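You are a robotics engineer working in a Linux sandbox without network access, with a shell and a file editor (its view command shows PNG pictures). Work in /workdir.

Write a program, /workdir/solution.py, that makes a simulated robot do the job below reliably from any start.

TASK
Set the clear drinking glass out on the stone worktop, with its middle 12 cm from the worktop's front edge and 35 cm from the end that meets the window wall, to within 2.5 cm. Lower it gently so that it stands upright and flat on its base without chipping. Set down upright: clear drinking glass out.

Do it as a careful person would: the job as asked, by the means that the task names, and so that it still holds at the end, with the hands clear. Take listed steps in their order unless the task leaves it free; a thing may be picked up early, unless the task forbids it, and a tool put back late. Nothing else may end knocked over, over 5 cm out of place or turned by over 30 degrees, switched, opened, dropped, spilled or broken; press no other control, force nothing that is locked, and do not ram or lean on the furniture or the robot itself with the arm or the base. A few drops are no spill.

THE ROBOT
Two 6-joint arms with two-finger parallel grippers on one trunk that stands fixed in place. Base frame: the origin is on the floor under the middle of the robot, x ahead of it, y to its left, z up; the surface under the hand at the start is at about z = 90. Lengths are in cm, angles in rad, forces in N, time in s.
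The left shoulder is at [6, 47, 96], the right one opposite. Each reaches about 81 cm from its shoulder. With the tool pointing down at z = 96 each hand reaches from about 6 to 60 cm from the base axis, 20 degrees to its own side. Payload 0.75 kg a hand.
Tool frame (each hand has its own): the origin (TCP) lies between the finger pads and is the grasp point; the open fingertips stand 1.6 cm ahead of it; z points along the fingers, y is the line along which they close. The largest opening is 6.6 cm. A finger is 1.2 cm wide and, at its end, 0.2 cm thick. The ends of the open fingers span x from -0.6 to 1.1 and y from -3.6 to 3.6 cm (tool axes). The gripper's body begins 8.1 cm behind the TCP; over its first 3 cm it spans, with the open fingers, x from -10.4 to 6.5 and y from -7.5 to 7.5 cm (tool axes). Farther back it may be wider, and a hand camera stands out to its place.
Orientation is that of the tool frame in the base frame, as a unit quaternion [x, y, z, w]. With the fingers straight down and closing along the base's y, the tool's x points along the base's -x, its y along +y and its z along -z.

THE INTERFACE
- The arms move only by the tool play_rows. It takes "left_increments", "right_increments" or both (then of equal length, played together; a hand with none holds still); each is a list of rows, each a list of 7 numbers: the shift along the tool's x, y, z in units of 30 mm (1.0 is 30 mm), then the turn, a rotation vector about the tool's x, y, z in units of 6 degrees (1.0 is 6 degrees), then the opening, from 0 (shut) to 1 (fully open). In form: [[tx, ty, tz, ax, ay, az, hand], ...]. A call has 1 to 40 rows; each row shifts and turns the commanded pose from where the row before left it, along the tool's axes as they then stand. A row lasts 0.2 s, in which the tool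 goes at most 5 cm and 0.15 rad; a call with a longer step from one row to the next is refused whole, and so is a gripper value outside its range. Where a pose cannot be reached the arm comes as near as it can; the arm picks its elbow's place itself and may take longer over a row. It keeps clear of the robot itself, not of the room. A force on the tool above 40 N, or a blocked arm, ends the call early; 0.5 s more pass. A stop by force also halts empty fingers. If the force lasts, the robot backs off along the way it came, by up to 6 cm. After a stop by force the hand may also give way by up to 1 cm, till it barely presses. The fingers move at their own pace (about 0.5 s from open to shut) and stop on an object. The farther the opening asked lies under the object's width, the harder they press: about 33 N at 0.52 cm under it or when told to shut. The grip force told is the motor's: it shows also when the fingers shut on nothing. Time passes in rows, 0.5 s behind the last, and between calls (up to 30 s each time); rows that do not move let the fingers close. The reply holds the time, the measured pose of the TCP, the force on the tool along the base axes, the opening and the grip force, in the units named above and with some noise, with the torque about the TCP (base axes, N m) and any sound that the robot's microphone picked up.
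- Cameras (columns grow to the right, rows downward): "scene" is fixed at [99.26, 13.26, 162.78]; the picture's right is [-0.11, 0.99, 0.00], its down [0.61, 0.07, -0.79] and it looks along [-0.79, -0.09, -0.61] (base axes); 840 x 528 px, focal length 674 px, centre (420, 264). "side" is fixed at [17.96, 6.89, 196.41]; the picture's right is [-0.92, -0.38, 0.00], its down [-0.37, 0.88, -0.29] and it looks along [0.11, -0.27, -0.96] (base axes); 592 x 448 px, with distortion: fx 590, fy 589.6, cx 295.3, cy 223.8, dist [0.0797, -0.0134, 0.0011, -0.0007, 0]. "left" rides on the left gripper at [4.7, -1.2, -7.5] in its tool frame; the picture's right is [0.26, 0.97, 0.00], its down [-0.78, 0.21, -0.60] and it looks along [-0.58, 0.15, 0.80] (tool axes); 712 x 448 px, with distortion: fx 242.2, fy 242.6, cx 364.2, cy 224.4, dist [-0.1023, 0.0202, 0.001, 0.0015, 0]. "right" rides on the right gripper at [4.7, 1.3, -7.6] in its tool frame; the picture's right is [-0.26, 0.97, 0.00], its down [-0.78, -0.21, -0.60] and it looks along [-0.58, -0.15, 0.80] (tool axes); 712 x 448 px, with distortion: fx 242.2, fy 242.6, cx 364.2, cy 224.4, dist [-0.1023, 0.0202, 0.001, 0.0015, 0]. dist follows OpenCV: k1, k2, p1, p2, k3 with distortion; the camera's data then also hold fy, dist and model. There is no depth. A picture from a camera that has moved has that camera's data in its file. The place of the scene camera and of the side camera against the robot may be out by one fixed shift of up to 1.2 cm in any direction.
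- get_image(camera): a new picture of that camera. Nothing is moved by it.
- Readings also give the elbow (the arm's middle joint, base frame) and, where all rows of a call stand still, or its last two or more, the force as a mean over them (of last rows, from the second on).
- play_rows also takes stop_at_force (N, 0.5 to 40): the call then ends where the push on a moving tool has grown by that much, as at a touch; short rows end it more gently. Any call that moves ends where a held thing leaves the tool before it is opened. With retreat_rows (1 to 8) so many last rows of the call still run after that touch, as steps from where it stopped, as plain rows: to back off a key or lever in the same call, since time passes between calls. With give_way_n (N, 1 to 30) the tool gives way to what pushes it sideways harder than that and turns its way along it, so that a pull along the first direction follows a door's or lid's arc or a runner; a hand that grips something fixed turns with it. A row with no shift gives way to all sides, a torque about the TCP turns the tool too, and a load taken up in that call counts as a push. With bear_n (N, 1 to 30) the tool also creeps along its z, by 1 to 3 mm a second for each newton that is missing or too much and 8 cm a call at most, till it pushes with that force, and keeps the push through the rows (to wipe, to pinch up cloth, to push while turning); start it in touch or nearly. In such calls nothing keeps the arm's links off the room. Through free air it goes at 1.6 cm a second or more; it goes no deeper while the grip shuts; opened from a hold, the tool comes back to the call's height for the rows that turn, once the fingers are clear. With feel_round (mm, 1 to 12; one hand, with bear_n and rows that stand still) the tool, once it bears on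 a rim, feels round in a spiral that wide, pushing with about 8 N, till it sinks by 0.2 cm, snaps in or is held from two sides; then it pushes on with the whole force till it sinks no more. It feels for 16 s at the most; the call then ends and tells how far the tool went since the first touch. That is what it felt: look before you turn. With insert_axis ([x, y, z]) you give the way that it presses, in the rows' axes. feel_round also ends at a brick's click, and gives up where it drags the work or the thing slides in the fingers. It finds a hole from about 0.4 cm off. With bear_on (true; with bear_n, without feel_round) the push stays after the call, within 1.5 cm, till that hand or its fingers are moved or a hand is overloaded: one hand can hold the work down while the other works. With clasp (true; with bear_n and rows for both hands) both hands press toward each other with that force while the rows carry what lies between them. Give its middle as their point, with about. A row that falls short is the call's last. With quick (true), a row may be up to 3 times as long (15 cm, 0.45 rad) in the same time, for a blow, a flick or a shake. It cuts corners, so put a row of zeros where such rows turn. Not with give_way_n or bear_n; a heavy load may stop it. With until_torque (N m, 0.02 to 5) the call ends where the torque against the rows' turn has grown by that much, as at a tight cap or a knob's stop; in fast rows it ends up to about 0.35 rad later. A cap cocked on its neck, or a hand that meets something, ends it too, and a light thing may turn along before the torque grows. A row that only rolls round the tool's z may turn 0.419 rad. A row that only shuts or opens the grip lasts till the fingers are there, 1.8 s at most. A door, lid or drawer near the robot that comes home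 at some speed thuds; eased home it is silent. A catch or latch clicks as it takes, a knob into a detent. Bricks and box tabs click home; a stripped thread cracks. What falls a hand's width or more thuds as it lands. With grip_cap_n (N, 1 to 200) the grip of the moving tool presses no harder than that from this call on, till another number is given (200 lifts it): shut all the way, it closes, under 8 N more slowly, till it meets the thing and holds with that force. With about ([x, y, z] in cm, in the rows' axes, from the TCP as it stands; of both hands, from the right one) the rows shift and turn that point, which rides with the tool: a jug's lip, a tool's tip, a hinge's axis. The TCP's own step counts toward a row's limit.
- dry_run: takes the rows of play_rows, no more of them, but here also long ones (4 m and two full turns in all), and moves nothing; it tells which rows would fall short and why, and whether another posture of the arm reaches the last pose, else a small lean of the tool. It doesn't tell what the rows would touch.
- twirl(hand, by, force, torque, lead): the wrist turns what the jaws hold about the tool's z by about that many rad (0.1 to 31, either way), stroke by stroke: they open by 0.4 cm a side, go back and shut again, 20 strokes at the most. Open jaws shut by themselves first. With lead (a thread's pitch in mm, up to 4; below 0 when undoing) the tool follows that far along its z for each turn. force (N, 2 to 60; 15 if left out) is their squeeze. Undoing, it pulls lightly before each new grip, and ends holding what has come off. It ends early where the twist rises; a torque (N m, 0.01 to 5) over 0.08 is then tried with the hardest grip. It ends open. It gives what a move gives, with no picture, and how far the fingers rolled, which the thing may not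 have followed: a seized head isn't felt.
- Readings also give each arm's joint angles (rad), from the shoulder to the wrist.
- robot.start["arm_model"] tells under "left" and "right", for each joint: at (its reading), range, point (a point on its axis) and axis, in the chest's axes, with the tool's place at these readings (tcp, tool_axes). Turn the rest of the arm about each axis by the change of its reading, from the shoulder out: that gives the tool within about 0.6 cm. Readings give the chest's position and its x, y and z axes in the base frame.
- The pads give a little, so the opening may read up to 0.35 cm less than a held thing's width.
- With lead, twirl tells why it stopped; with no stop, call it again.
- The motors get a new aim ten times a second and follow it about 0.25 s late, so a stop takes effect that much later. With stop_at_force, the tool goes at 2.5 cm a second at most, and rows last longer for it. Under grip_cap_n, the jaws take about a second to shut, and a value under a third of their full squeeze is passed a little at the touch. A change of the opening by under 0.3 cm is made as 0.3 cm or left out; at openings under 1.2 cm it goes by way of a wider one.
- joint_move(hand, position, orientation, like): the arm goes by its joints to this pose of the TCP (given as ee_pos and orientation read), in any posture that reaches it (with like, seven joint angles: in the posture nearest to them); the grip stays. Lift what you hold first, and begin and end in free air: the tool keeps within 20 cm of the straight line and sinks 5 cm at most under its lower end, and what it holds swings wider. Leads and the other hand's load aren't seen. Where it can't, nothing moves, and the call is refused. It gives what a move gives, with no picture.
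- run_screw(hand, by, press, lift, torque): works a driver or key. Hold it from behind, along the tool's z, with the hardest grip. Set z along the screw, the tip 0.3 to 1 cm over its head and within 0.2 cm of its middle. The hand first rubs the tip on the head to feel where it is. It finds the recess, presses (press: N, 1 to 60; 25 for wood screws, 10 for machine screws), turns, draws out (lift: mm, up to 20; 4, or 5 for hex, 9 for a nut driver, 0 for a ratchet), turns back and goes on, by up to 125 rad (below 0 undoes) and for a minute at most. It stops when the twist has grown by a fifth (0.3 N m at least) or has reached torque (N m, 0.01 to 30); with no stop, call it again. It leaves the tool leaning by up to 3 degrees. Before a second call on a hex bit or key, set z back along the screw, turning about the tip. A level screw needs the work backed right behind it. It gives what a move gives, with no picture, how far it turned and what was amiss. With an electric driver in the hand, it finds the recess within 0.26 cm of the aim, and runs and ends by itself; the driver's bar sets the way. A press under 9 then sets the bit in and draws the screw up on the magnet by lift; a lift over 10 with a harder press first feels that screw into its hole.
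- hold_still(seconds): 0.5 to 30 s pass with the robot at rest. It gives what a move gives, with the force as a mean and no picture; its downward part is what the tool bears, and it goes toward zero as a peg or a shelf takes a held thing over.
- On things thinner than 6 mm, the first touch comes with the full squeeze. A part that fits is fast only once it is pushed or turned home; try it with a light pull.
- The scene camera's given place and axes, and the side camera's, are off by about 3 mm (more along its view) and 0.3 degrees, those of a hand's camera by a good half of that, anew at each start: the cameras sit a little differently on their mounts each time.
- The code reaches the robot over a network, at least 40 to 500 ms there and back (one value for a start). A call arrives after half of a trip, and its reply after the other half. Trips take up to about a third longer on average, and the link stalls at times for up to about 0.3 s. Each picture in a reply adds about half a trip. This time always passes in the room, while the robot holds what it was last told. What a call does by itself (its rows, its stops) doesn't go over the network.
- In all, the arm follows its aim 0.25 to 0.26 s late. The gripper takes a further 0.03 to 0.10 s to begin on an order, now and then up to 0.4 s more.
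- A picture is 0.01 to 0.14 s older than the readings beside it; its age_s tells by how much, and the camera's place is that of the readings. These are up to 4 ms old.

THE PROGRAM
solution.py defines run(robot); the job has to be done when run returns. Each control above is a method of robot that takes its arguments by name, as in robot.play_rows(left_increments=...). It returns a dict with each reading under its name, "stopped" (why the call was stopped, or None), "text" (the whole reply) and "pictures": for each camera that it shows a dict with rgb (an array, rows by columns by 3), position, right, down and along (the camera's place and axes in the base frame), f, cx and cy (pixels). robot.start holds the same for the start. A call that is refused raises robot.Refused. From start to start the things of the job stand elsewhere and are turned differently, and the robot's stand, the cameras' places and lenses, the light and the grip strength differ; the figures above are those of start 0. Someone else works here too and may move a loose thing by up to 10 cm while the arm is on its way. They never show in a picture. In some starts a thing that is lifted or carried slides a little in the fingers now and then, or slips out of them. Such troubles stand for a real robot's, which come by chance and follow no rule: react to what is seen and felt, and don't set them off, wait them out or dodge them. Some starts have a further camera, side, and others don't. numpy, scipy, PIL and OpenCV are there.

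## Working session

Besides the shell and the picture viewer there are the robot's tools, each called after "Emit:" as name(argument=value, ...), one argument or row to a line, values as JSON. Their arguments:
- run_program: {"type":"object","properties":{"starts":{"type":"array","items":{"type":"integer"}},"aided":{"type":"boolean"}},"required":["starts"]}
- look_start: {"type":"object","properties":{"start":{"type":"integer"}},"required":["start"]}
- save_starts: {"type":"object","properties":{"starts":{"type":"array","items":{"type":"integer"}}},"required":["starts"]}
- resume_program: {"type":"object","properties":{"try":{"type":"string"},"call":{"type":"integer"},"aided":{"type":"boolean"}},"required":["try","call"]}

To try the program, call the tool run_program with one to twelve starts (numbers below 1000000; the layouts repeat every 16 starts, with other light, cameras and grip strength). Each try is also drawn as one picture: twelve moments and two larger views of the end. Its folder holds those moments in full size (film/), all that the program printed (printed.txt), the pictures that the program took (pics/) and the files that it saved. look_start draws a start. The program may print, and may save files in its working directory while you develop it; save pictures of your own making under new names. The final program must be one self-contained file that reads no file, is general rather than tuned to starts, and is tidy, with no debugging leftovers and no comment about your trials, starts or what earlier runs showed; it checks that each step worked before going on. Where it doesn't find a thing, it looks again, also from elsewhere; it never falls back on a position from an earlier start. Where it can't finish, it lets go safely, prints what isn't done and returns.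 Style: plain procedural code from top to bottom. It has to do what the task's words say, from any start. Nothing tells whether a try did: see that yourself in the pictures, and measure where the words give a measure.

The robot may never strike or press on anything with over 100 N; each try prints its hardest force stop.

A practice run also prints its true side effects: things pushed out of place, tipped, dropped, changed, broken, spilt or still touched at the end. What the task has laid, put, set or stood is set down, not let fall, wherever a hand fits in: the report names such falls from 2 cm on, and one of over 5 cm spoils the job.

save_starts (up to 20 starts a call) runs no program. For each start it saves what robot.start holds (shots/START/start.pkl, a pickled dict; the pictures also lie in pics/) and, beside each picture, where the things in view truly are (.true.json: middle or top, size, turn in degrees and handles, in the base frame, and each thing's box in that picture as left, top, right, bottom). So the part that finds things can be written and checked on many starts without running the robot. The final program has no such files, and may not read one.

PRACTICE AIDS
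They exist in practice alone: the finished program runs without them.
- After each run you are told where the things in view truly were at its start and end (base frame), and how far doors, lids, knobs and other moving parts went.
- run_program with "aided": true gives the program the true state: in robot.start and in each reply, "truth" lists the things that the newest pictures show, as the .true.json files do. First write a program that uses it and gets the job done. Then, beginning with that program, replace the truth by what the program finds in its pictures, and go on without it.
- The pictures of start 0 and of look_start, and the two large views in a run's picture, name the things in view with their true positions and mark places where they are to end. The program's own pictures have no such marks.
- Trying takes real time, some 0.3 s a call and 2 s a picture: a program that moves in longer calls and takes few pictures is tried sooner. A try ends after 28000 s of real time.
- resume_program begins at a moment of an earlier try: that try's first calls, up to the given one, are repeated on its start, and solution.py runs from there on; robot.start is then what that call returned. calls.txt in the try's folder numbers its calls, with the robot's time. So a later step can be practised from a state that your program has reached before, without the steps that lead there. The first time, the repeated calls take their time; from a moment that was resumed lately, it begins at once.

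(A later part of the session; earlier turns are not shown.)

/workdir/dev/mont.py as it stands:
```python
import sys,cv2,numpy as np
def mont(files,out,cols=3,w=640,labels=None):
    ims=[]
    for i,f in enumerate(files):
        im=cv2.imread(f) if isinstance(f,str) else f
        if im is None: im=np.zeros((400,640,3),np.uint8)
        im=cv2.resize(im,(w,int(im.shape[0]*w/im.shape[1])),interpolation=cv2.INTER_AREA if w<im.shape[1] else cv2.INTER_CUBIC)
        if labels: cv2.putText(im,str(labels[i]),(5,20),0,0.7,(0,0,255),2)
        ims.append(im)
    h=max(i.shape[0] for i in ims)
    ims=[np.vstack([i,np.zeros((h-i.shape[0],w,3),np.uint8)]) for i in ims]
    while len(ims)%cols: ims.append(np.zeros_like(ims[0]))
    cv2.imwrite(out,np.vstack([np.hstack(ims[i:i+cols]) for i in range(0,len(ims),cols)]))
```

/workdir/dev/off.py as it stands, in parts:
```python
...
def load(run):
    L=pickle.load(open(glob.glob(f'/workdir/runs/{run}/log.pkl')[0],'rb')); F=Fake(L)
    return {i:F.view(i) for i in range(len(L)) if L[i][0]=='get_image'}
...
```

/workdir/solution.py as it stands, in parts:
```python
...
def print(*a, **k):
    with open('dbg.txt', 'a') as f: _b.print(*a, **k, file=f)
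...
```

```bash
cd /workdir && sed -n 420,1100p dev/main.py
```

```text
    return {"hand": hand, "read": read_pose(reply, hand), "gap": reply[hand + "_finger_gap"],
            "aim": read_pose(reply, hand), "opening": 1.0, "change": np.zeros(6)}


def true_pose(arm):
    pos, rot = arm["read"]
    return pos + arm["change"][:3], Rot.from_rotvec(arm["change"][3:]) * rot


def holds_wall(arm):
    return arm["opening"] == 0 and 0.1 < arm["gap"] < 1.2


def play(robot, arm, pos, rot, speed, opening=None):
    """Ease the commanded pose to a new one at about speed cm/s. Tells whether it ran through."""
    hand, (start_pos, start_rot) = arm["hand"], arm["aim"]
    opening = arm["opening"] if opening is None else opening
    shift, turn = pos - start_pos, (start_rot.inv() * rot).as_rotvec()
    count = max(np.linalg.norm(shift) / (0.2 * speed), np.linalg.norm(turn) / 0.08,
                abs(opening - arm["opening"]) / 0.06)
    shares = (1 - np.cos(np.linspace(0, np.pi, int(np.clip(np.ceil(count), 3, 39)) + 1))) / 2
    rows = []
    for done, then in zip(shares, shares[1:]):
        step = (start_rot * Rot.from_rotvec(done * turn)).inv().apply(shift) * (then - done)
        grip = np.interp(then, [0, 1], [arm["opening"], opening])
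        rows.append(np.r_[step / 3, np.degrees(turn) * (then - done) / 6, grip].tolist())
    rows.append([0.0] * 6 + [opening])
    reply = robot.play_rows(**{hand + "_increments": rows})
    through = not reply["stopped"] and "out of reach" not in reply["text"]
    arm.update(read=read_pose(reply, hand), gap=reply[hand + "_finger_gap"], opening=opening)
    arm["aim"] = (pos, rot) if through else arm["read"]
    print("  play", hand, reply["t"], true_pose(arm)[0].round(2), "lag", (arm["read"][0] - pos).round(2), np.degrees((arm["read"][1] * rot.inv()).as_rotvec()).round(1), "F %.0f" % np.linalg.norm(reply[hand + "_ft_force"]), "gap", arm["gap"], reply[hand + "_gripper_force"], reply["stopped"])  #D
    return through


def move_to(robot, arm, pos, rot, speed, opening=None):
    """Command a true pose, allowing for the readings' error."""
    change = arm["change"]
    return play(robot, arm, pos - change[:3], Rot.from_rotvec(-change[3:]) * rot, speed, opening)


def steer_to(robot, arm, pos, rot, speed):
    """Command just what is missing to a true pose, which allows for the soft joints' lag too."""
    at_pos, at_rot = true_pose(arm)
    return play(robot, arm, arm["aim"][0] + pos - at_pos, rot * at_rot.inv() * arm["aim"][1], speed)


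def set_opening(robot, arm, opening):
    return play(robot, arm, *arm["aim"], 1.0, opening)


def bearing(hand, point):
    """Level distance and heading of a point from a shoulder."""
    x, y = point[:2] - SHOULDER[hand][:2]
    return np.hypot(x, y), np.arctan2(y, x)


def level(heading):
    return np.array([np.cos(heading), np.sin(heading), 0.0])


def pointing(heading, pitch, roll=0.0):
    """The tool pointing down, pitched outward along a heading, and closing across it."""
    return Rot.from_euler("ZYX", [heading, -pitch, roll]) * Rot.from_quat([0, 1, 0, 0])


def raised(hand, pos, rot, height):
    """A pose swung up about the shoulder: it needs no more reach, and only one joint moves."""
    distance, heading = bearing(hand, pos)
    swing = Rot.from_rotvec(np.cross(level(heading), UP) * height / distance)
    return SHOULDER[hand] + swing.apply(pos - SHOULDER[hand]), swing * rot


def raise_to(robot, arm, z, speed):
    """Swing the hand up till the TCP is at least about this high. Tells whether it is."""
    for _ in range(4):
        missing = z - true_pose(arm)[0][2]
        if missing < 0.3:
            break
        play(robot, arm, *raised(arm["hand"], *arm["aim"], missing), speed)
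    return z - true_pose(arm)[0][2] < 0.7


def travel(robot, arm, pos, rot, opening):
    """Go to a pose high over the worktop; a move that was stopped is tried once more, slowly."""
    return any(move_to(robot, arm, pos, rot, speed, opening) for speed in (14.0, 6.0))


def park(robot, arm):
    """Take a hand that is above the glass's height out of the way, to ahead of its shoulder."""
    pos = SHOULDER[arm["hand"]] * [1, 0.88, 1] + [30, 0, 20]
    if np.linalg.norm(true_pose(arm)[0] - pos) > 4:
        travel(robot, arm, pos, pointing(0.0, 0.2), 1.0)


def look(robot, arm, stone):
    """A new hand picture placed on the map, which also renews the readings' error; or None."""
    for _ in range(2):
        view = take_view(robot, arm["hand"], arm["gap"])
        arm["read"] = tool_pose(view)
        change = place_view(stone, view, arm["change"])
        if change is not None:
            arm["change"] = change
            return moved(view, change)
    return None


# ---------------------------------------------------------------- the steps

def fixed_views(robot):
    return [take_view(robot, name) for name in robot.start["pictures"] if name not in SHOULDER]


def survey(robot, arm):
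    """Look the worktop over till its edges are found. Gives the goal and the placed views."""
    views = []
    for number, (pos, heading) in enumerate(SURVEY_POSES):
        travel(robot, arm, np.array(pos), pointing(heading, 0.0), 1.0)
        if number == 0:
            views += fixed_views(robot)
        views.append(take_view(robot, arm["hand"], arm["gap"]))
        if number >= 2:
            placed = align_views(views)
            goal = find_goal(placed)
            if goal is not None:
                return goal, placed
    return None, []


def choose_arm(robot, arms, point):
    """The arm to work at a point, the right one where it can; the other is taken out of its way."""
    distance = {hand: bearing(hand, point)[0] for hand in arms}
    hand, other = ("left", "right") if distance["right"] > max(FAR, distance["left"]) else ("right", "left")
    if abs(true_pose(arms[other])[0][1]) < 35:
        park(robot, arms[other])
    return arms[hand]


def look_at(robot, arms, stone, point):
    """A placed hand picture of a point's surroundings, from a safe height; or None."""
    arm = choose_arm(robot, arms, point)
    distance, heading = bearing(arm["hand"], point)
    heading = np.clip(heading, *((0.1, 1.3) if arm["hand"] == "right" else (-1.3, -0.1)))
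    pos = SHOULDER[arm["hand"]] + np.clip(distance - 6, 28, 50) * level(heading) + 18 * UP
    travel(robot, arm, pos, pointing(heading, 0.35), 1.0)
    return look(robot, arm, stone)


def find_glass(robot, arms, stone, views):
    """The middle of the standing glass's lip, from these views or else from new ones; or None."""
    views = [view for view in views if view is not None]
    if views and views[-1]["on_hand"]:
        lip = standing_glass(views[-1], glass_candidates(views))
        if lip is not None:
            return lip
    for view in fixed_views(robot):
        change = place_view(stone, view, np.zeros(6))
        views.append(view if change is None else moved(view, change))
    for point in glass_candidates(views) + [np.array([45.0, y]) for y in (-10.0, -35.0, 5.0, 25.0)]:
        view = look_at(robot, arms, stone, point)
        if view is not None:
            add_to_map(stone, view)
            lip = standing_glass(view, glass_candidates([view]))
            if lip is not None:
                return lip
    return None


def approach_poses(hand, lip):
    """A high hover, a low hover and the pose that pinches the wall on the robot's inner side.

    The tool is pitched outward as far as the reach needs. The more it is, the shallower is the
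    pinch, so that the inner finger's knuckle stays off the lip.
    """
    side = 1 if hand == "right" else -1
    distance, heading = bearing(hand, lip)
    heading += side * np.arcsin(GRIP_RADIUS / distance)
    pitches = np.radians(np.arange(15, 43))
    reach = np.hypot(distance - WRIST_TO_TCP * np.sin(pitches),
                     lip[2] - 1.5 - SHOULDER[hand][2] + WRIST_TO_TCP * np.cos(pitches))
    pitch = pitches[np.argmax(reach <= max(EASY_REACH, reach[-1]))]
    depth = np.interp(pitch, pitches[[0, -1]], [2.0, 0.5])
    pos = lip - depth * UP + side * GRIP_RADIUS * level(heading + np.pi / 2) + 0.4 * level(heading)
    rot = pointing(heading, pitch, side * GRIP_ROLL)
    high = pos + (depth + 9.5) * UP - 4.0 * level(heading)
    print("   pitch", np.degrees(pitch).round(), "grip at", pos)  #D
    return [(high, rot), raised(hand, pos, rot, depth + 3.5), (pos, rot)]


def straddle(robot, arm, stone, lip):
    """Bring one finger into the glass and one outside it, looking at it anew at each height.

    Gives the lip's middle, or None where the glass is no longer there or the hand didn't arrive.
    """
    for stage, allowed in enumerate((2.5, 1.0, 0.7)):
        pos, rot = approach_poses(arm["hand"], lip)[stage]
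        if stage == 0:
            through = travel(robot, arm, pos, rot, STRADDLE)
        elif stage == 1:
            through = move_to(robot, arm, pos, rot, 6.0)
        else:
            through = steer_to(robot, arm, pos, rot, 4.0)
        view = look(robot, arm, stone)
        seen = None if view is None else standing_glass(view, [lip])
        if not through or seen is None or np.linalg.norm((seen - lip)[:2]) > allowed:
            return None
        if stage == 0:
            add_to_map(stone, view)
        lip = seen
    missing = approach_poses(arm["hand"], lip)[2][0] - true_pose(arm)[0]
    print("   missing", missing)  #D
    closing = rot.apply([0, 1, 0])
    if np.linalg.norm(missing) > 1.5:
        return None
    if abs(missing @ closing) > 0.15 or missing[2] < -0.3:
        aim_pos, aim_rot = raised(arm["hand"], *arm["aim"], min(missing[2], 0))
        play(robot, arm, aim_pos + (missing @ closing) * closing, aim_rot, 2.0)
    return lip


def pinch(robot, arm, stone, lip):
    """Shut the fingers on the wall. Gives how the glass, still standing, sits in them; or None."""
    set_opening(robot, arm, 0.0)
    view = look(robot, arm, stone)
    if view is None or not holds_wall(arm):
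        return None
    seen, _, clarity = fit_lip(view, lip, UP, np.eye(3, 6) * [[0.3], [0.3], [0.05]])
    return {"view": view, "lip": seen if clarity > CLEAR_LIP else lip}


def watch(robot, arm, stone, hold):
    """Look at the held glass. Gives its lip's middle, its axis and how far it has slid."""
    view = look(robot, arm, stone)
    (first_pos, first_rot), (pos, rot) = tool_pose(hold["view"]), true_pose(arm)
    turn = rot * first_rot.inv()
    lip, axis = pos + turn.apply(hold["lip"] - first_pos), turn.apply(UP)
    if view is not None:
        seen, seen_axis, clarity = held_glass(view, lip, axis)
        if clarity > CLEAR_LIP:
            print("   slid %.2f" % ((lip - seen) @ axis), "rigid tilt", np.degrees(axis[:2]).round(1), "clearance %.2f" % clearance(hold, seen, seen_axis), "rigid %.2f" % clearance(hold, lip, axis))  #D
            return seen, seen_axis, (lip - seen) @ axis
    return lip, axis, 0.0


def clearance(hold, lip, axis):
    """Height of the lowest point of the glass's base above the worktop."""
    return lip[2] - hold["lip"][2] + LIP_HEIGHT * (1 - axis[2]) - BASE_RADIUS * np.hypot(axis[0], axis[1])


def steer_glass(robot, arm, lip, axis, target, speed):
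    """Take the held glass's lip to a target and set the glass upright on the way."""
    swing = bearing(arm["hand"], target)[1] - bearing(arm["hand"], lip)[1]
    turn = Rot.from_rotvec(swing * UP) * Rot.from_rotvec(np.cross(axis, UP))
    pos, rot = true_pose(arm)
    return steer_to(robot, arm, target + turn.apply(pos - lip), turn * rot, speed)


def carry(robot, arm, stone, hold, place):
    """Lift the glass a little and carry it to over a place, ending early if the hold gets poor."""
    if not raise_to(robot, arm, true_pose(arm)[0][2] + CARRY_HEIGHT, 3.0):
        return
    for _ in range(8):
        lip, axis, slid = watch(robot, arm, stone, hold)
        way = place - lip[:2]
        length = np.linalg.norm(way)
        if not holds_wall(arm) or slid > 1.2 or length < 0.7:
            return
        legs = np.ceil(length / 13)
        target = np.r_[lip[:2] + way / legs, hold["lip"][2] + CARRY_HEIGHT]
        steer_glass(robot, arm, lip, axis, target, np.clip(length / 1.5, 1.0, 6.0))


def set_down(robot, arm, stone, hold):
    """Lower the glass in small, slow steps till the worktop bears it. Tells whether it does."""
    lip, axis, _ = watch(robot, arm, stone, hold)
    if lip[2] - hold["lip"][2] > 0.9:
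        steer_glass(robot, arm, lip, axis, np.r_[lip[:2], hold["lip"][2] + 0.9], 1.0)
    last_z, stalls = np.inf, 0
    for _ in range(16):
        lip, axis, _ = watch(robot, arm, stone, hold)
        left, z = clearance(hold, lip, axis), true_pose(arm)[0][2]
        stalls = stalls + 1 if last_z - z < 0.08 else 0
        print("   down: left %.2f z %.2f stalls %d" % (left, z, stalls))  #D
        if stalls >= (1 if left < 0.2 else 4):
            return True
        last_z = z
        play(robot, arm, arm["aim"][0] - np.clip(left, 0.3, 0.8) * UP, arm["aim"][1], 0.6)
    return False


def withdraw(robot, arm):
    """Open slowly and draw the fingers up out of the glass."""
    if arm["opening"] < STRADDLE:
        set_opening(robot, arm, STRADDLE)
    return raise_to(robot, arm, TOP_Z + SAFE_HEIGHT, 6.0)


def run(robot):
    arms = {hand: new_arm(robot.start, hand) for hand in SHOULDER}
    for arm in arms.values():
        if abs(arm["read"][0][1]) < 35:
            raise_to(robot, arm, TOP_Z + SAFE_HEIGHT, 6.0)
    arm = choose_arm(robot, arms, np.array(SURVEY_POSES[0][0]))
    goal, views = survey(robot, arm)
    if goal is None:
        print("Not done: the worktop's front edge and its end at the wall were not found.")
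        return
    print("goal", goal)  #D
    stone = {"sum": 0.0, "weight": 0.0}
    for view in views:
        add_to_map(stone, view)

    lip = find_glass(robot, arms, stone, views)
    for _ in range(8):
        if lip is None or np.linalg.norm(lip[:2] - goal) < NEAR_ENOUGH:
            break
        arm = choose_arm(robot, arms, lip)
        # The left hand cannot reach the goal: it sets the glass down midway between the arms.
        place = goal if arm["hand"] == "right" else np.array([goal[0] - 3.0, 0.0])
        print("ROUND", arm["hand"], lip)  #D
        lip = straddle(robot, arm, stone, lip)
        hold = None if lip is None else pinch(robot, arm, stone, lip)
        if hold is not None:
            carry(robot, arm, stone, hold, place)
            EXPERIMENT(robot, arm, stone, hold)  #D
            if holds_wall(arm):
                set_down(robot, arm, stone, hold)
        if not withdraw(robot, arm):
            print("Not done: the hand could not be drawn clear of the glass.")
            return
        if hold is not None:
            park(robot, arm)
        lip = find_glass(robot, arms, stone, [look(robot, arm, stone)])

    if lip is None:
        print("Not done: no upright glass was found on the worktop.")
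        return
    off = np.linalg.norm(lip[:2] - goal)
    print(f"{'Done' if off < TOLERANCE - 0.5 else 'Not done'}: the glass stands upright, {off:.1f} cm from its place.")
DBG = []  #D
def EXPERIMENT(*a): pass  #D
```

```bash
cd /workdir && cat dev/brief.py dev/show.py dev/off.py dev/t4.py; ls runs; python3 dev/brief.py 'runs/008_start26' | head -120
```

```text
import sys,re,glob
f=glob.glob(f'/workdir/runs/{sys.argv[1]}/dbg.txt')[0]
out=[];
for l in open(f):
    l=re.sub(r'\s+',' ',l.strip()).replace('[ ','[').replace(' ]',']').replace(', ',' ')
    if l.startswith('play'): out.append('\n'+re.sub(r'(lag \[.*?\]) \[.*?\]',r'\1',l[5:]).replace(' None','').replace('right','R').replace('left','L'))
    elif l.startswith('image'): out.append(' |#'+l.split(' ',2)[2].replace('TRUE ','').replace('[(','').replace(')]',''))
    elif l.startswith('placed'): out.append(' n'+l.split()[1])
    elif l.startswith('lip'): out.append(' '+re.sub(r' seen.*','',l).replace(' [0. 0.]','').replace('clarity ','c'))
    elif l.startswith('links'): pass
    else: out.append(' '+l)
L=''.join(out).split('\n')
a,b=(int(sys.argv[2]),int(sys.argv[3])) if len(sys.argv)>2 else (0,999)
print('\n'.join([l for l in L if 'EXP' not in l][a:b]))
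import sys,pickle,glob
from mont import *
L=pickle.load(open(glob.glob(f'/workdir/runs/{sys.argv[1]}/log.pkl')[0],'rb'))
k=[int(a) for a in sys.argv[2:]]
mont([list(L[i][2]['pictures'].values())[0]['rgb'][...,::-1].copy() for i in k],'/workdir/dev/m1.png',labels=k,w=560,cols=min(3,len(k)))
import main,pickle,glob,builtins,os
from main import *
np.set_printoptions(precision=2,suppress=True,linewidth=200)
def quiet(q=True): main.print=(lambda *a,**k:None) if q else builtins.print
class Fake:
    def __init__(s,L): s.L=L; s.start=L[0][2]
    def get_image(s,camera): return s.L[s.i][2]
    def view(s,i):
        s.i=i; c=s.L[i][1]['camera']
        gap=[r[c+'_finger_gap'] for n,k,r in s.L[:i] if c+'_finger_gap' in r]
        v=take_view(s,c,gap[-1] if gap else None); v['name']=c
        v['truth']=([o for o in s.L[i][2].get('truth') or [] if o['name']=='tumbler']+[None])[0]
        return v
def load(run):
    L=pickle.load(open(glob.glob(f'/workdir/runs/{run}/log.pkl')[0],'rb')); F=Fake(L)
    return {i:F.view(i) for i in range(len(L)) if L[i][0]=='get_image'}
def placed(run):
    f=f'/tmp/pl_{run}.pkl'
    if os.path.exists(f): return pickle.load(open(f,'rb'))
    V=load(run); ks=list(V); n=[j for j,k in enumerate(ks) if V[k]['on_hand']][2]+1
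    A=align_views([V[k] for k in ks[:n]]); stone={'sum':0,'weight':0}
    for a in A: add_to_map(stone,a)
    out={};ch={}
    for k in ks[n:]:
        c=place_view(stone,V[k],ch.get(V[k]['name'],np.zeros(6)))
        if c is not None: ch[V[k]['name']]=c; out[k]=moved(V[k],c)
    pickle.dump(out,open(f,'wb')); return out
def draw(v,lip,ax,crop=(0,340,110,510),k=2):
    im=cv2.resize(v['rgb'][...,::-1],None,fx=k,fy=k,interpolation=cv2.INTER_CUBIC)
    for P,_ in outline(v,lip,ax):
        for p in project(v,P[::8]): cv2.circle(im,tuple(np.round((p+.5)*k-.5).astype(int).tolist()),2,(0,255,0),-1)
    return im[crop[0]*k:crop[1]*k,crop[2]*k:crop[3]*k].copy()
quiet()
from off import *
from mont import mont
import time
ims=[]
for run,k0 in (('008_start9',14),('008_start26',15)):
    P=placed(run); ks=[k for k in P if k>=k0][:-1]; first=list(P)[0]
    lip=standing_glass(P[first],glass_candidates([P[first]])); lip=fit_lip(P[k0],lip)[0]
    before=(P[k0],lip,UP); ims.append(draw(*before))
    for k in ks[1:]:
        v=P[k]; turn=v['rot']*before[0]['rot'].inv(); t=time.time()
        l,a,c=follow_glass(before,v,v['pos']+turn.apply(before[1]-before[0]['pos']),turn.apply(before[2]))
        T=v['truth']; clr=l[2]-lip[2]+9.1*(1-a[2])-3.5*np.hypot(*a[:2])
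        if k<32 or k>48: print(k,'centre err',l-4.5*a-T['centre'],'tilt %.1f'%np.degrees(np.arccos(a[2])),T['tilt'],'clr %.2f %.1f'%(clr,T['foot_top_z'][0]-90),'like %.2f'%c,'in tool',np.degrees(tool_pose(v)[1].inv().apply(a)[:2]).round(1))
        before=(v,l,a)
        if k in(ks[2],ks[-3]): ims.append(draw(*before))
print(time.time()-t)
mont(ims,'m1.png',w=480)
004_start0
005_start26
005_start3
005_start5
006_start9
007_start9
008_start26
008_start9Traceback (most recent call last):
  File "/workdir/dev/brief.py", line 2, in <module>
    f=glob.glob(f'/workdir/runs/{sys.argv[1]}/dbg.txt')[0]
      ~~~~~~~~~~~~~~~~~~~~~~~~~~~~~~~~~~~~~~~~~~~~~~~~~^^^
IndexError: list index out of range
```

View /workdir/start0/pics/000_scene.png

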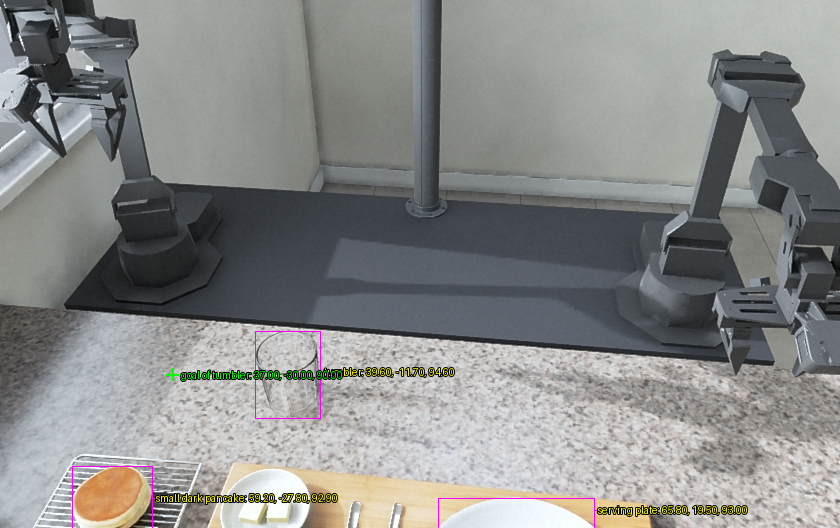

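```bash
cd /workdir && python3 dev/brief.py '008_start26' | head -70; cat dev/exp.py; grep EXP runs/008_start26/dbg.txt | head -40
```

```text
L 3.9 [36.17 41.7 115.41] lag [0.17 0.34 -0.59] F 8 gap 6.61 0.1
R 6.0 [34.83 -41.98 120.09] lag [-0.17 0.02 0.09] F 18 gap 6.61 0.1 |#3 [34.7 -5.1 94.6] 0 [90.0 99.2] 116.0 |#4 [34.7 -5.1 94.6] 0 [90.0 99.2] 116.0 |#5 [34.7 -5.1 94.6] 0 [90.0 99.2] 116.0
R 9.2 [43.07 -32.18 118.12] lag [0.07 -0.18 0.12] F 28 gap 6.61 0.1 |#7 [34.7 -5.1 94.6] 0 [90.0 99.2] 116.0
R 12.1 [37.1 -20.2 118.18] lag [0.1 -0.2 0.18] F 30 gap 6.61 0.0 |#9 [34.7 -5.1 94.6] 0 [90.0 99.2] 116.0 edge [0. 30.15 0.51 0.07 117. 0.09] edge [90. -65.1 0.55 0.09 25.05 0.08] goal [42.15 -30.1] cand [34.35 -5.1] 1.13 cand [24.15 -16.65] 0.08 cand [43.95 -38.1] 0.08 lip [34.27 -5.27 99.29] c0.63 ROUND right [34.27 -5.27 99.29] pitch 15.0 grip at [31.35 -3.12 97.29]
R 19.9 [29.54 -6.42 107.76] lag [0.19 0.17 -1.03] F 20 gap 3.43 0.1 |#11 [34.7 -5.1 94.6] 0 [90.0 99.2] 116.0 n130 lip [34.2 -5.22 99.39] c0.89 pitch 15.0 grip at [31.28 -3.08 97.39]
R 22.8 [31.02 -3.47 103.41] lag [-0.04 -0. 0.53] F 7 gap 3.43 0.0 |#13 [34.7 -5.1 94.6] 0 [90.0 99.2] 116.0 n136 lip [34.2 -5.22 99.35] c0.93 pitch 15.0 grip at [31.28 -3.08 97.35]
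R 26.0 [31.35 -3.07 97.32] lag [-0.06 -0.02 0.53] F 7 gap 3.43 0.0 |#15 [34.7 -5.1 94.6] 0 [90.0 99.2] 116.0 n125 lip [34.25 -5.2 99.23] c0.82 pitch 15.0 grip at [31.33 -3.05 97.23] missing [0.07 -0.01 -0.03]
R 39.7 [31.45 -3.08 96.97] lag [0.05 -0.06 0.27] F 5 gap 0.49 5.8 |#17 [34.7 -5.1 94.6] 0 [90.0 99.2] 116.0 n104 lip [34.19 -5.04 99.23] c0.76
R 41.9 [31.42 -3.03 96.89] lag [0.02 -0.08 -1.42] F 10 gap 0.49 5.4
R 43.5 [31.43 -3.02 98.] lag [0.09 0.03 -2.02] F 22 gap 0.49 5.8
R 45.0 [31.39 -3.09 98.47] lag [0.07 0. -2.16] F 18 gap 0.49 5.0 |#21 [34.5 -5.1 95.8] 7 [90.8 100.9] 114.0 n84 lip [34.1 -5.48 100.81] [-3.2 -6.2] c0.50 slid 0.04 rigid tilt [-0.5 -1.6] clearance 1.23 rigid 1.53
R 48.8 [35.75 -14.85 99.37] lag [0.01 0.18 -1.37] F 13 gap 0.49 5.3 |#23 [38.4 -17.9 96.6] 5 [91.6 101.7] 100.0 n99 lip [38.3 -17.84 101.42] [1.5 1.2] c0.49 slid 0.26 rigid tilt [3. 2.8] clearance 2.08 rigid 2.21
R 52.7 [40.81 -26.85 99.1] lag [0.02 0.02 -1.12] F 18 gap 0.49 5.3 |#25 [42.3 -30.2 96.4] 5 [91.4 101.5] 83.0 n154 lip [41.56 -30.64 101.91] [0.7 0.2] c0.29
R 85.9 [40.82 -26.93 98.32] lag [-0.03 0.07 0.44] F 4 gap 0.49 5.4 |#52 [42.4 -30.1 95.6] 6 [90.5 100.6] 83.0 n175 lip [41.29 -30.65 101.12] [-0.5 -0.6] c0.25 down: left 1.38 z 98.31 stalls 0
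R 88.9 [40.81 -26.86 97.54] lag [0.02 0.1 0.46] F 7 gap 0.45 5.2 |#54 [42.4 -30.0 94.8] 5 [89.9 99.8] 84.0 n150 lip [41.24 -30.65 100.39] [0.4 -0.2] c0.25 down: left 0.57 z 97.52 stalls 0
R 91.6 [40.81 -26.84 97.12] lag [0.03 0.12 0.64] F 6 gap 0.45 4.8 |#56 [42.5 -30.0 94.7] 1 [90.0 99.4] 86.0 n138 lip [41.92 -30.2 99.77] [-1.6 -1.4] c0.26 down: left 0.18 z 97.15 stalls 0
R 93.8 [40.8 -26.74 96.93] lag [0.01 0.2 0.73] F 12 gap 0.49 5.5 |#58 [42.6 -30.0 94.6] 0 [90.0 99.2] 86.0 n141 lip [42.25 -29.9 99.3] [-2.1 -1.7] c0.32 down: left -0.01 z 96.97 stalls 0
R 96.2 [40.82 -26.73 96.88] lag [0.05 0.23 0.98] F 12 gap 0.49 6.1 |#60 [42.6 -29.9 94.6] 0 [90.0 99.2] 85.0 n140 lip [42.1 -30.02 99.45] [-1.9 -1.6] c0.30 down: left -0.07 z 96.93 stalls 1
R 104.4 [40.79 -26.8 96.25] lag [-0. 0.14 0.34] F 7 gap 3.22 0.0
R 107.2 [39.55 -27.54 105.48] lag [-0.03 0.09 -1.05] F 5 gap 3.22 0.0
R 108.8 [39.21 -27.77 107.03] lag [0.02 0.08 -1.01] F 8 gap 3.22 0.0
R 111.6 [35.59 -41.37 115.87] lag [-0.41 -0.01 -0.13] F 15 gap 6.51 0.1 |#65 [42.6 -29.9 94.6] 0 [90.0 99.2] 85.0 n175 cand [42.45 -30.] 0.7 lip [42.22 -30.13 99.44] c0.85 Done: the glass stands upright 0.1 cm from its place.
import sys,numpy as np,glob
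for f in sorted(glob.glob(f'/workdir/runs/{sys.argv[1]}/dbg.txt')):
    D=np.array([[float(x) for x in l.split()[1:]] for l in open(f) if l.startswith('EXP')])
    for D in D.reshape(-1,12,7):
        u0=D[0,3:6]; e1=np.array([0,1.,0]); e2=np.cross(u0,e1); best=[]
        for a in np.arange(-8,8,.1):
            for b in np.arange(-8,8,.1):
                ax=u0+np.radians(a)*e1+np.radians(b)*e2; ax/=np.linalg.norm(ax)
                best.append((np.std(np.degrees(np.arccos(np.clip(D[:,:3]@ax,-1,1)))-D[:,6],mean=0),a,b,np.degrees(ax[1])))
        print(f,'rms, dy, dpitch, axis_y in tool',np.round(min(best),2))
EXP -0.20709130106326973 -0.00609798053815358 -0.978302615583378 -0.24839573484559088 -0.00901150058046718 -0.9686167207764935 5
EXP -0.20790049150547796 0.043301259852883744 -0.9771910696107151 -0.24839573484559088 -0.00901150058046718 -0.9686167207764935 8
EXP -0.211158488506233 0.09698252723860676 -0.9726286455488428 -0.24839573484559088 -0.00901150058046718 -0.9686167207764935 11
EXP -0.2104312379194804 -0.05857691039568122 -0.975852160768306 -0.24839573484559088 -0.00901150058046718 -0.9686167207764935 2
EXP -0.22036483794534886 -0.10602634187731566 -0.9696379494561024 -0.24839573484559088 -0.00901150058046718 -0.9686167207764935 1
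EXP -0.18789967561500595 -0.006111706229615016 -0.9821692109564109 -0.24839573484559088 -0.00901150058046718 -0.9686167207764935 5
EXP -0.1402133634181862 -0.01047162138209588 -0.9900659361197061 -0.24839573484559088 -0.00901150058046718 -0.9686167207764935 6
EXP -0.2641012700794581 -0.007176314815790244 -0.9644682574600796 -0.24839573484559088 -0.00901150058046718 -0.9686167207764935 6
EXP -0.31437906338357213 -0.002545308704218985 -0.949294119812015 -0.24839573484559088 -0.00901150058046718 -0.9686167207764935 8
EXP -0.17162100947950232 0.05980651399426199 -0.9833460275961311 -0.24839573484559088 -0.00901150058046718 -0.9686167207764935 9
EXP -0.2855678420548033 -0.07193025378103536 -0.9556552967336909 -0.24839573484559088 -0.00901150058046718 -0.9686167207764935 5
EXP -0.24507889726016047 -0.011197384669159503 -0.9694384728771162 -0.24839573484559088 -0.00901150058046718 -0.9686167207764935 5
```

```bash
cd /workdir && python3 dev/brief.py '008_start9' | cut -c1-260 | sed -n 4,30p; python3 - <<'E'
import json,glob,sys
sys.path.insert(0,'dev')
C={0:(25,-65),1:(30,-65),2:(25,-65),3:(25,-70),4:(30,-65),5:(35,-65),6:(30,-65),7:(25,-65),8:(25,-65),9:(30,-70),10:(30,-65),11:(30,-65),12:(25,-70),13:(30,-65),14:(30,-65),15:(25,-65)}
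for s in range(16):
    T={}
    for f in glob.glob(f'shots/{s}/**/*.true.json',recursive=True):
        d=json.load(open(f))
        for o in (d if isinstance(d,list) else d.get('things',[])): T[o['name']]=o
    print(s,[(n,round(o['centre'][0]-C[s][0]),round(o['centre'][1])) for n,o in T.items() if 'centre' in o and o['centre'][0]-C[s][0]<33])
E
```

```text
R 6.2 [36.98 -20.21 118.07] lag [-0.02 -0.21 0.07] F 16 gap 6.61 0.0 |#8 [48.5 -2.1 94.6] 0 [90.0 99.2] 165.0 edge [0. 30.6 0.51 0.06 98. 0.08] edge [90. -69.9 0.54 0.1 25.05 0.06] goal [42.6 -34.9] cand [48.45 -2.1] 2.07 cand [24.6 -17.4] 0.1 cand [61.65 -22.
R 13.4 [43.28 -2.94 108.87] lag [-0.03 -0.29 0.08] F 20 gap 3.42 0.1 |#10 [48.5 -2.1 94.6] 0 [90.0 99.2] 165.0 n118 lip [48.32 -2.2 99.29] c0.81 pitch 26.0 grip at [45.82 0.43 97.9]
R 16.1 [45.74 0.08 103.03] lag [0.14 -0.08 0.25] F 10 gap 3.42 0.1 |#12 [48.5 -2.1 94.6] 0 [90.0 99.2] 165.0 n119 lip [48.38 -2.16 99.23] c0.77 pitch 26.0 grip at [45.88 0.47 97.85]
R 18.6 [45.97 0.46 97.64] lag [0.11 -0.18 -0.02] F 24 gap 3.42 0.0 |#14 [48.5 -2.1 94.6] 0 [90.0 99.2] 165.0 n88 lip [48.39 -2.17 99.17] c0.39 pitch 26.0 grip at [45.89 0.45 97.79] missing [0.03 0.08 0.13]
R 22.4 [45.83 0.6 97.5] lag [-0.02 -0.03 -0.24] F 5 gap 0.52 19.7 |#16 [48.6 -2.0 94.6] 1 [90.0 99.3] 168.0 n117 lip [48.1 -2.07 99.18] c0.24
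R 24.1 [45.78 0.52 97.52] lag [0. -0.02 -1.92] F 21 gap 0.52 18.5
R 25.5 [45.75 0.49 97.6] lag [0.04 0.03 -3.47] F 13 gap 0.52 19.0
R 26.9 [45.71 0.45 99.2] lag [0.09 0.11 -3.41] F 10 gap 0.52 18.5 |#20 [48.7 -2.1 96.4] 2 [91.6 101.1] 169.0 n126 lip [48.45 -2.17 100.92] [-1.3 -1.5] c0.34
R 29.8 [44.03 -10. 100.49] lag [0.02 0.23 -2.1] F 23 gap 0.52 18.7 |#22 [46.6 -12.8 97.7] 2 [92.9 102.4] 162.0 n156 lip [46.18 -13.03 102.2] [0.3 -0.2] c0.31
R 32.8 [42.65 -20.56 99.89] lag [0.03 0.26 -1.39] F 17 gap 0.49 18.9 |#24 [44.6 -23.7 97.1] 2 [92.3 101.9] 152.0 n163 lip [44.57 -23.48 101.08] [-1.3 -0.8] c0.16
R 35.9 [41.66 -31.29 99.66] lag [-0. 0.18 -0.94] F 15 gap 0.49 19.1 |#26 [42.8 -34.8 96.8] 2 [92.0 101.6] 139.0 n178 lip [42.53 -34.71 102.34] [1.5 0.5] c0.19
R 62.0 [41.43 -31.16 98.84] lag [-0.1 0.03 0.19] F 3 gap 0.49 18.4 |#53 [42.7 -35.0 96.2] 4 [91.3 101.1] 140.0 n203 lip [43.27 -34.53 101.2] [1.3 0.4] c0.30 down: left 1.35 z 98.84 stalls 0
R 64.6 [41.4 -31.26 98.09] lag [-0.14 -0.01 0.2] F 5 gap 0.49 18.3 |#55 [42.7 -35.0 95.4] 4 [90.5 100.3] 140.0 n219 lip [42.98 -34.69 100.57] [1.7 0.6] c0.26 down: left 0.56 z 98.03 stalls 0
R 66.8 [41.49 -31.24 97.57] lag [-0.06 0.02 0.25] F 5 gap 0.49 18.1 |#57 [42.8 -35.0 94.9] 4 [90.0 99.8] 140.0 n192 lip [43.11 -34.66 100.] [1.7 0.6] c0.27 down: left 0.03 z 97.52 stalls 0
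R 68.6 [41.47 -31.23 97.48] lag [-0.07 0.04 0.46] F 14 gap 0.49 18.8 |#59 [42.7 -35.0 94.8] 4 [89.9 99.7] 140.0 n190 lip [43.07 -34.66 99.94] [1.5 0.5] c0.28 down: left -0.05 z 97.44 stalls 1
R 72.0 [41.44 -31.33 97.37] lag [-0.08 -0.03 0.32] F 4 gap 3.25 0.0
R 74.5 [40.22 -32.02 105.78] lag [0.04 -0.12 -0.77] F 8 gap 3.25 0.0
R 75.9 [39.91 -32.13 106.97] lag [0.06 -0.08 -0.79] F 7 gap 3.25 0.0
R 78.4 [35.71 -41.4 115.99] lag [-0.29 -0.04 -0.01] F 16 gap 6.5 0.1 |#64 [42.8 -35.2 94.6] 0 [90.0 99.2] 139.0 n185 cand [42.9 -35.25] 0.34 cand [56.7 -34.5] 0.05 lip [42.65 -35.3 99.34] c0.53 Done: the glass stands upright 0.4 cm from its place.
0 [('tumbler', 15, -12), ('front right knob', 33, 62), ('back left knob', 33, 78), ('top kitchen unit drawer', 25, 16), ('front left knob', 33, 86)]
1 [('tumbler', 19, -13), ('front right knob', 33, 62), ('oven temperature dial', -1, 56), ('back right knob', 33, 70)]
2 [('tumbler', 14, -7), ('front right knob', 33, 62), ('oven temperature dial', -1, 56), ('back right knob', 33, 70), ('top kitchen unit drawer', 25, 16)]
3 [('tumbler', 10, -18), ('front right knob', 33, 56), ('back right knob', 33, 64), ('oven temperature dial', -1, 52), ('back left knob', 33, 72)]
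4 [('tumbler', 11, -10), ('front right knob', 33, 62), ('oven temperature dial', -1, 56), ('back right knob', 33, 70), ('back left knob', 33, 78)]
5 [('tumbler', 15, -5), ('oven temperature dial', -1, 56), ('front right knob', 33, 62), ('back right knob', 33, 70)]
6 [('tumbler', 7, -8), ('oven temperature dial', -1, 56), ('front right knob', 33, 62), ('back right knob', 33, 70), ('back left knob', 33, 78), ('top kitchen unit drawer', 25, 16)]
7 [('tumbler', 18, -6), ('top kitchen unit drawer', 25, 16)]
8 [('tumbler', 17, -3), ('top kitchen unit drawer', 25, 16)]
9 [('tumbler', 18, -2), ('oven temperature dial', -1, 52), ('front right knob', 33, 56), ('back right knob', 33, 64), ('front left knob', 33, 80)]
10 [('tumbler', 5, -5), ('oven temperature dial', -1, 56), ('front right knob', 33, 62), ('back right knob', 33, 70), ('back left knob', 33, 78), ('top kitchen unit drawer', 25, 16)]
11 [('tumbler', 7, -3), ('oven temperature dial', -1, 56), ('front right knob', 33, 62)]
12 [('tumbler', 13, -2), ('front right knob', 33, 56), ('back right knob', 33, 64), ('oven temperature dial', -1, 52), ('back left knob', 33, 72)]
13 [('tumbler', 16, -1), ('front right knob', 33, 62), ('oven temperature dial', -1, 56), ('back right knob', 33, 70), ('back left knob', 33, 78), ('front left knob', 33, 86), ('oven mode dial', -1, 90)]
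14 [('tumbler', 16, -11), ('front right knob', 33, 62), ('oven temperature dial', -1, 56), ('back right knob', 33, 70)]
15 [('tumbler', 14, -15), ('front right knob', 33, 62), ('oven temperature dial', -1, 56), ('back right knob', 33, 70), ('back left knob', 33, 78), ('top kitchen unit drawer', 25, 16), ('front left knob', 33, 86)]
```

```bash
cd /workdir && grep -h TEXT runs/*/dbg.txt | cut -c1-300 | sort | uniq -c | sort -rn | head; ls runs/008_start9; cat runs/008_start9/printed.txt | head -20; python3 - <<'E'
import pickle
L=pickle.load(open('/workdir/runs/008_start9/log.pkl','rb'))
print(L[1][2]['text']); print(list(L[1][2].keys()))
E
```

```text
calls.txt
dbg.txt
film
film.png
log.pkl
pics
printed.txt
solution.py
t: 1.8
left_ee_pos: [39.57, 47.01, 103.66]
left_orientation: [-0.001, 1.0, 0.002, -0.004]
left_ft_force: [-0.2, 0.7, 0.3]
left_wrist_torque: [-0.1, 0.16, -0.04]
left_finger_gap: 6.61
left_gripper_force: 0.0
left_joint angles: [0.002, -0.068, 0.0, 1.73, -0.003, 1.491, 0.002]
left_elbow: [9.92, 47.0, 126.29]
right_ee_pos: [34.87, -42.02, 120.04]
right_orientation: [0.001, 1.0, 0.003, -0.002]
right_ft_force: [-11.8, 0.3, -15.2]
right_wrist_torque: [0.0, -0.45, -0.11]
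right_finger_gap: 6.61
right_gripper_force: 0.0
right_joint angles: [0.166, -0.112, 0.0, 1.215, 0.007, 2.042, 0.171]
right_elbow: [8.49, -46.6, 126.5]
right joints allow a turn about the tool's z of: [2.793, -3.142]
chest position: [-0.01, 0.01, 95.99]
chest axes: [[1.0, 0.0, 0.0], [0.0, 1.0, 0.0], [0.0, 0.0, 1.0]]
['stopped', 'text', 't', 'left_ee_pos', 'left_orientation', 'left_ft_force', 'left_wrist_torque', 'left_finger_gap', 'left_gripper_force', 'left_joint angles', 'left_elbow', 'right_ee_pos', 'right_orientation', 'right_ft_force', 'right_wrist_torque', 'right_finger_gap', 'right_gripper_force', 'right_joint angles', 'right_elbow', "right joints allow a turn about the tool's z of", 'chest position', 'chest axes', 'truth', 'pictures']
```

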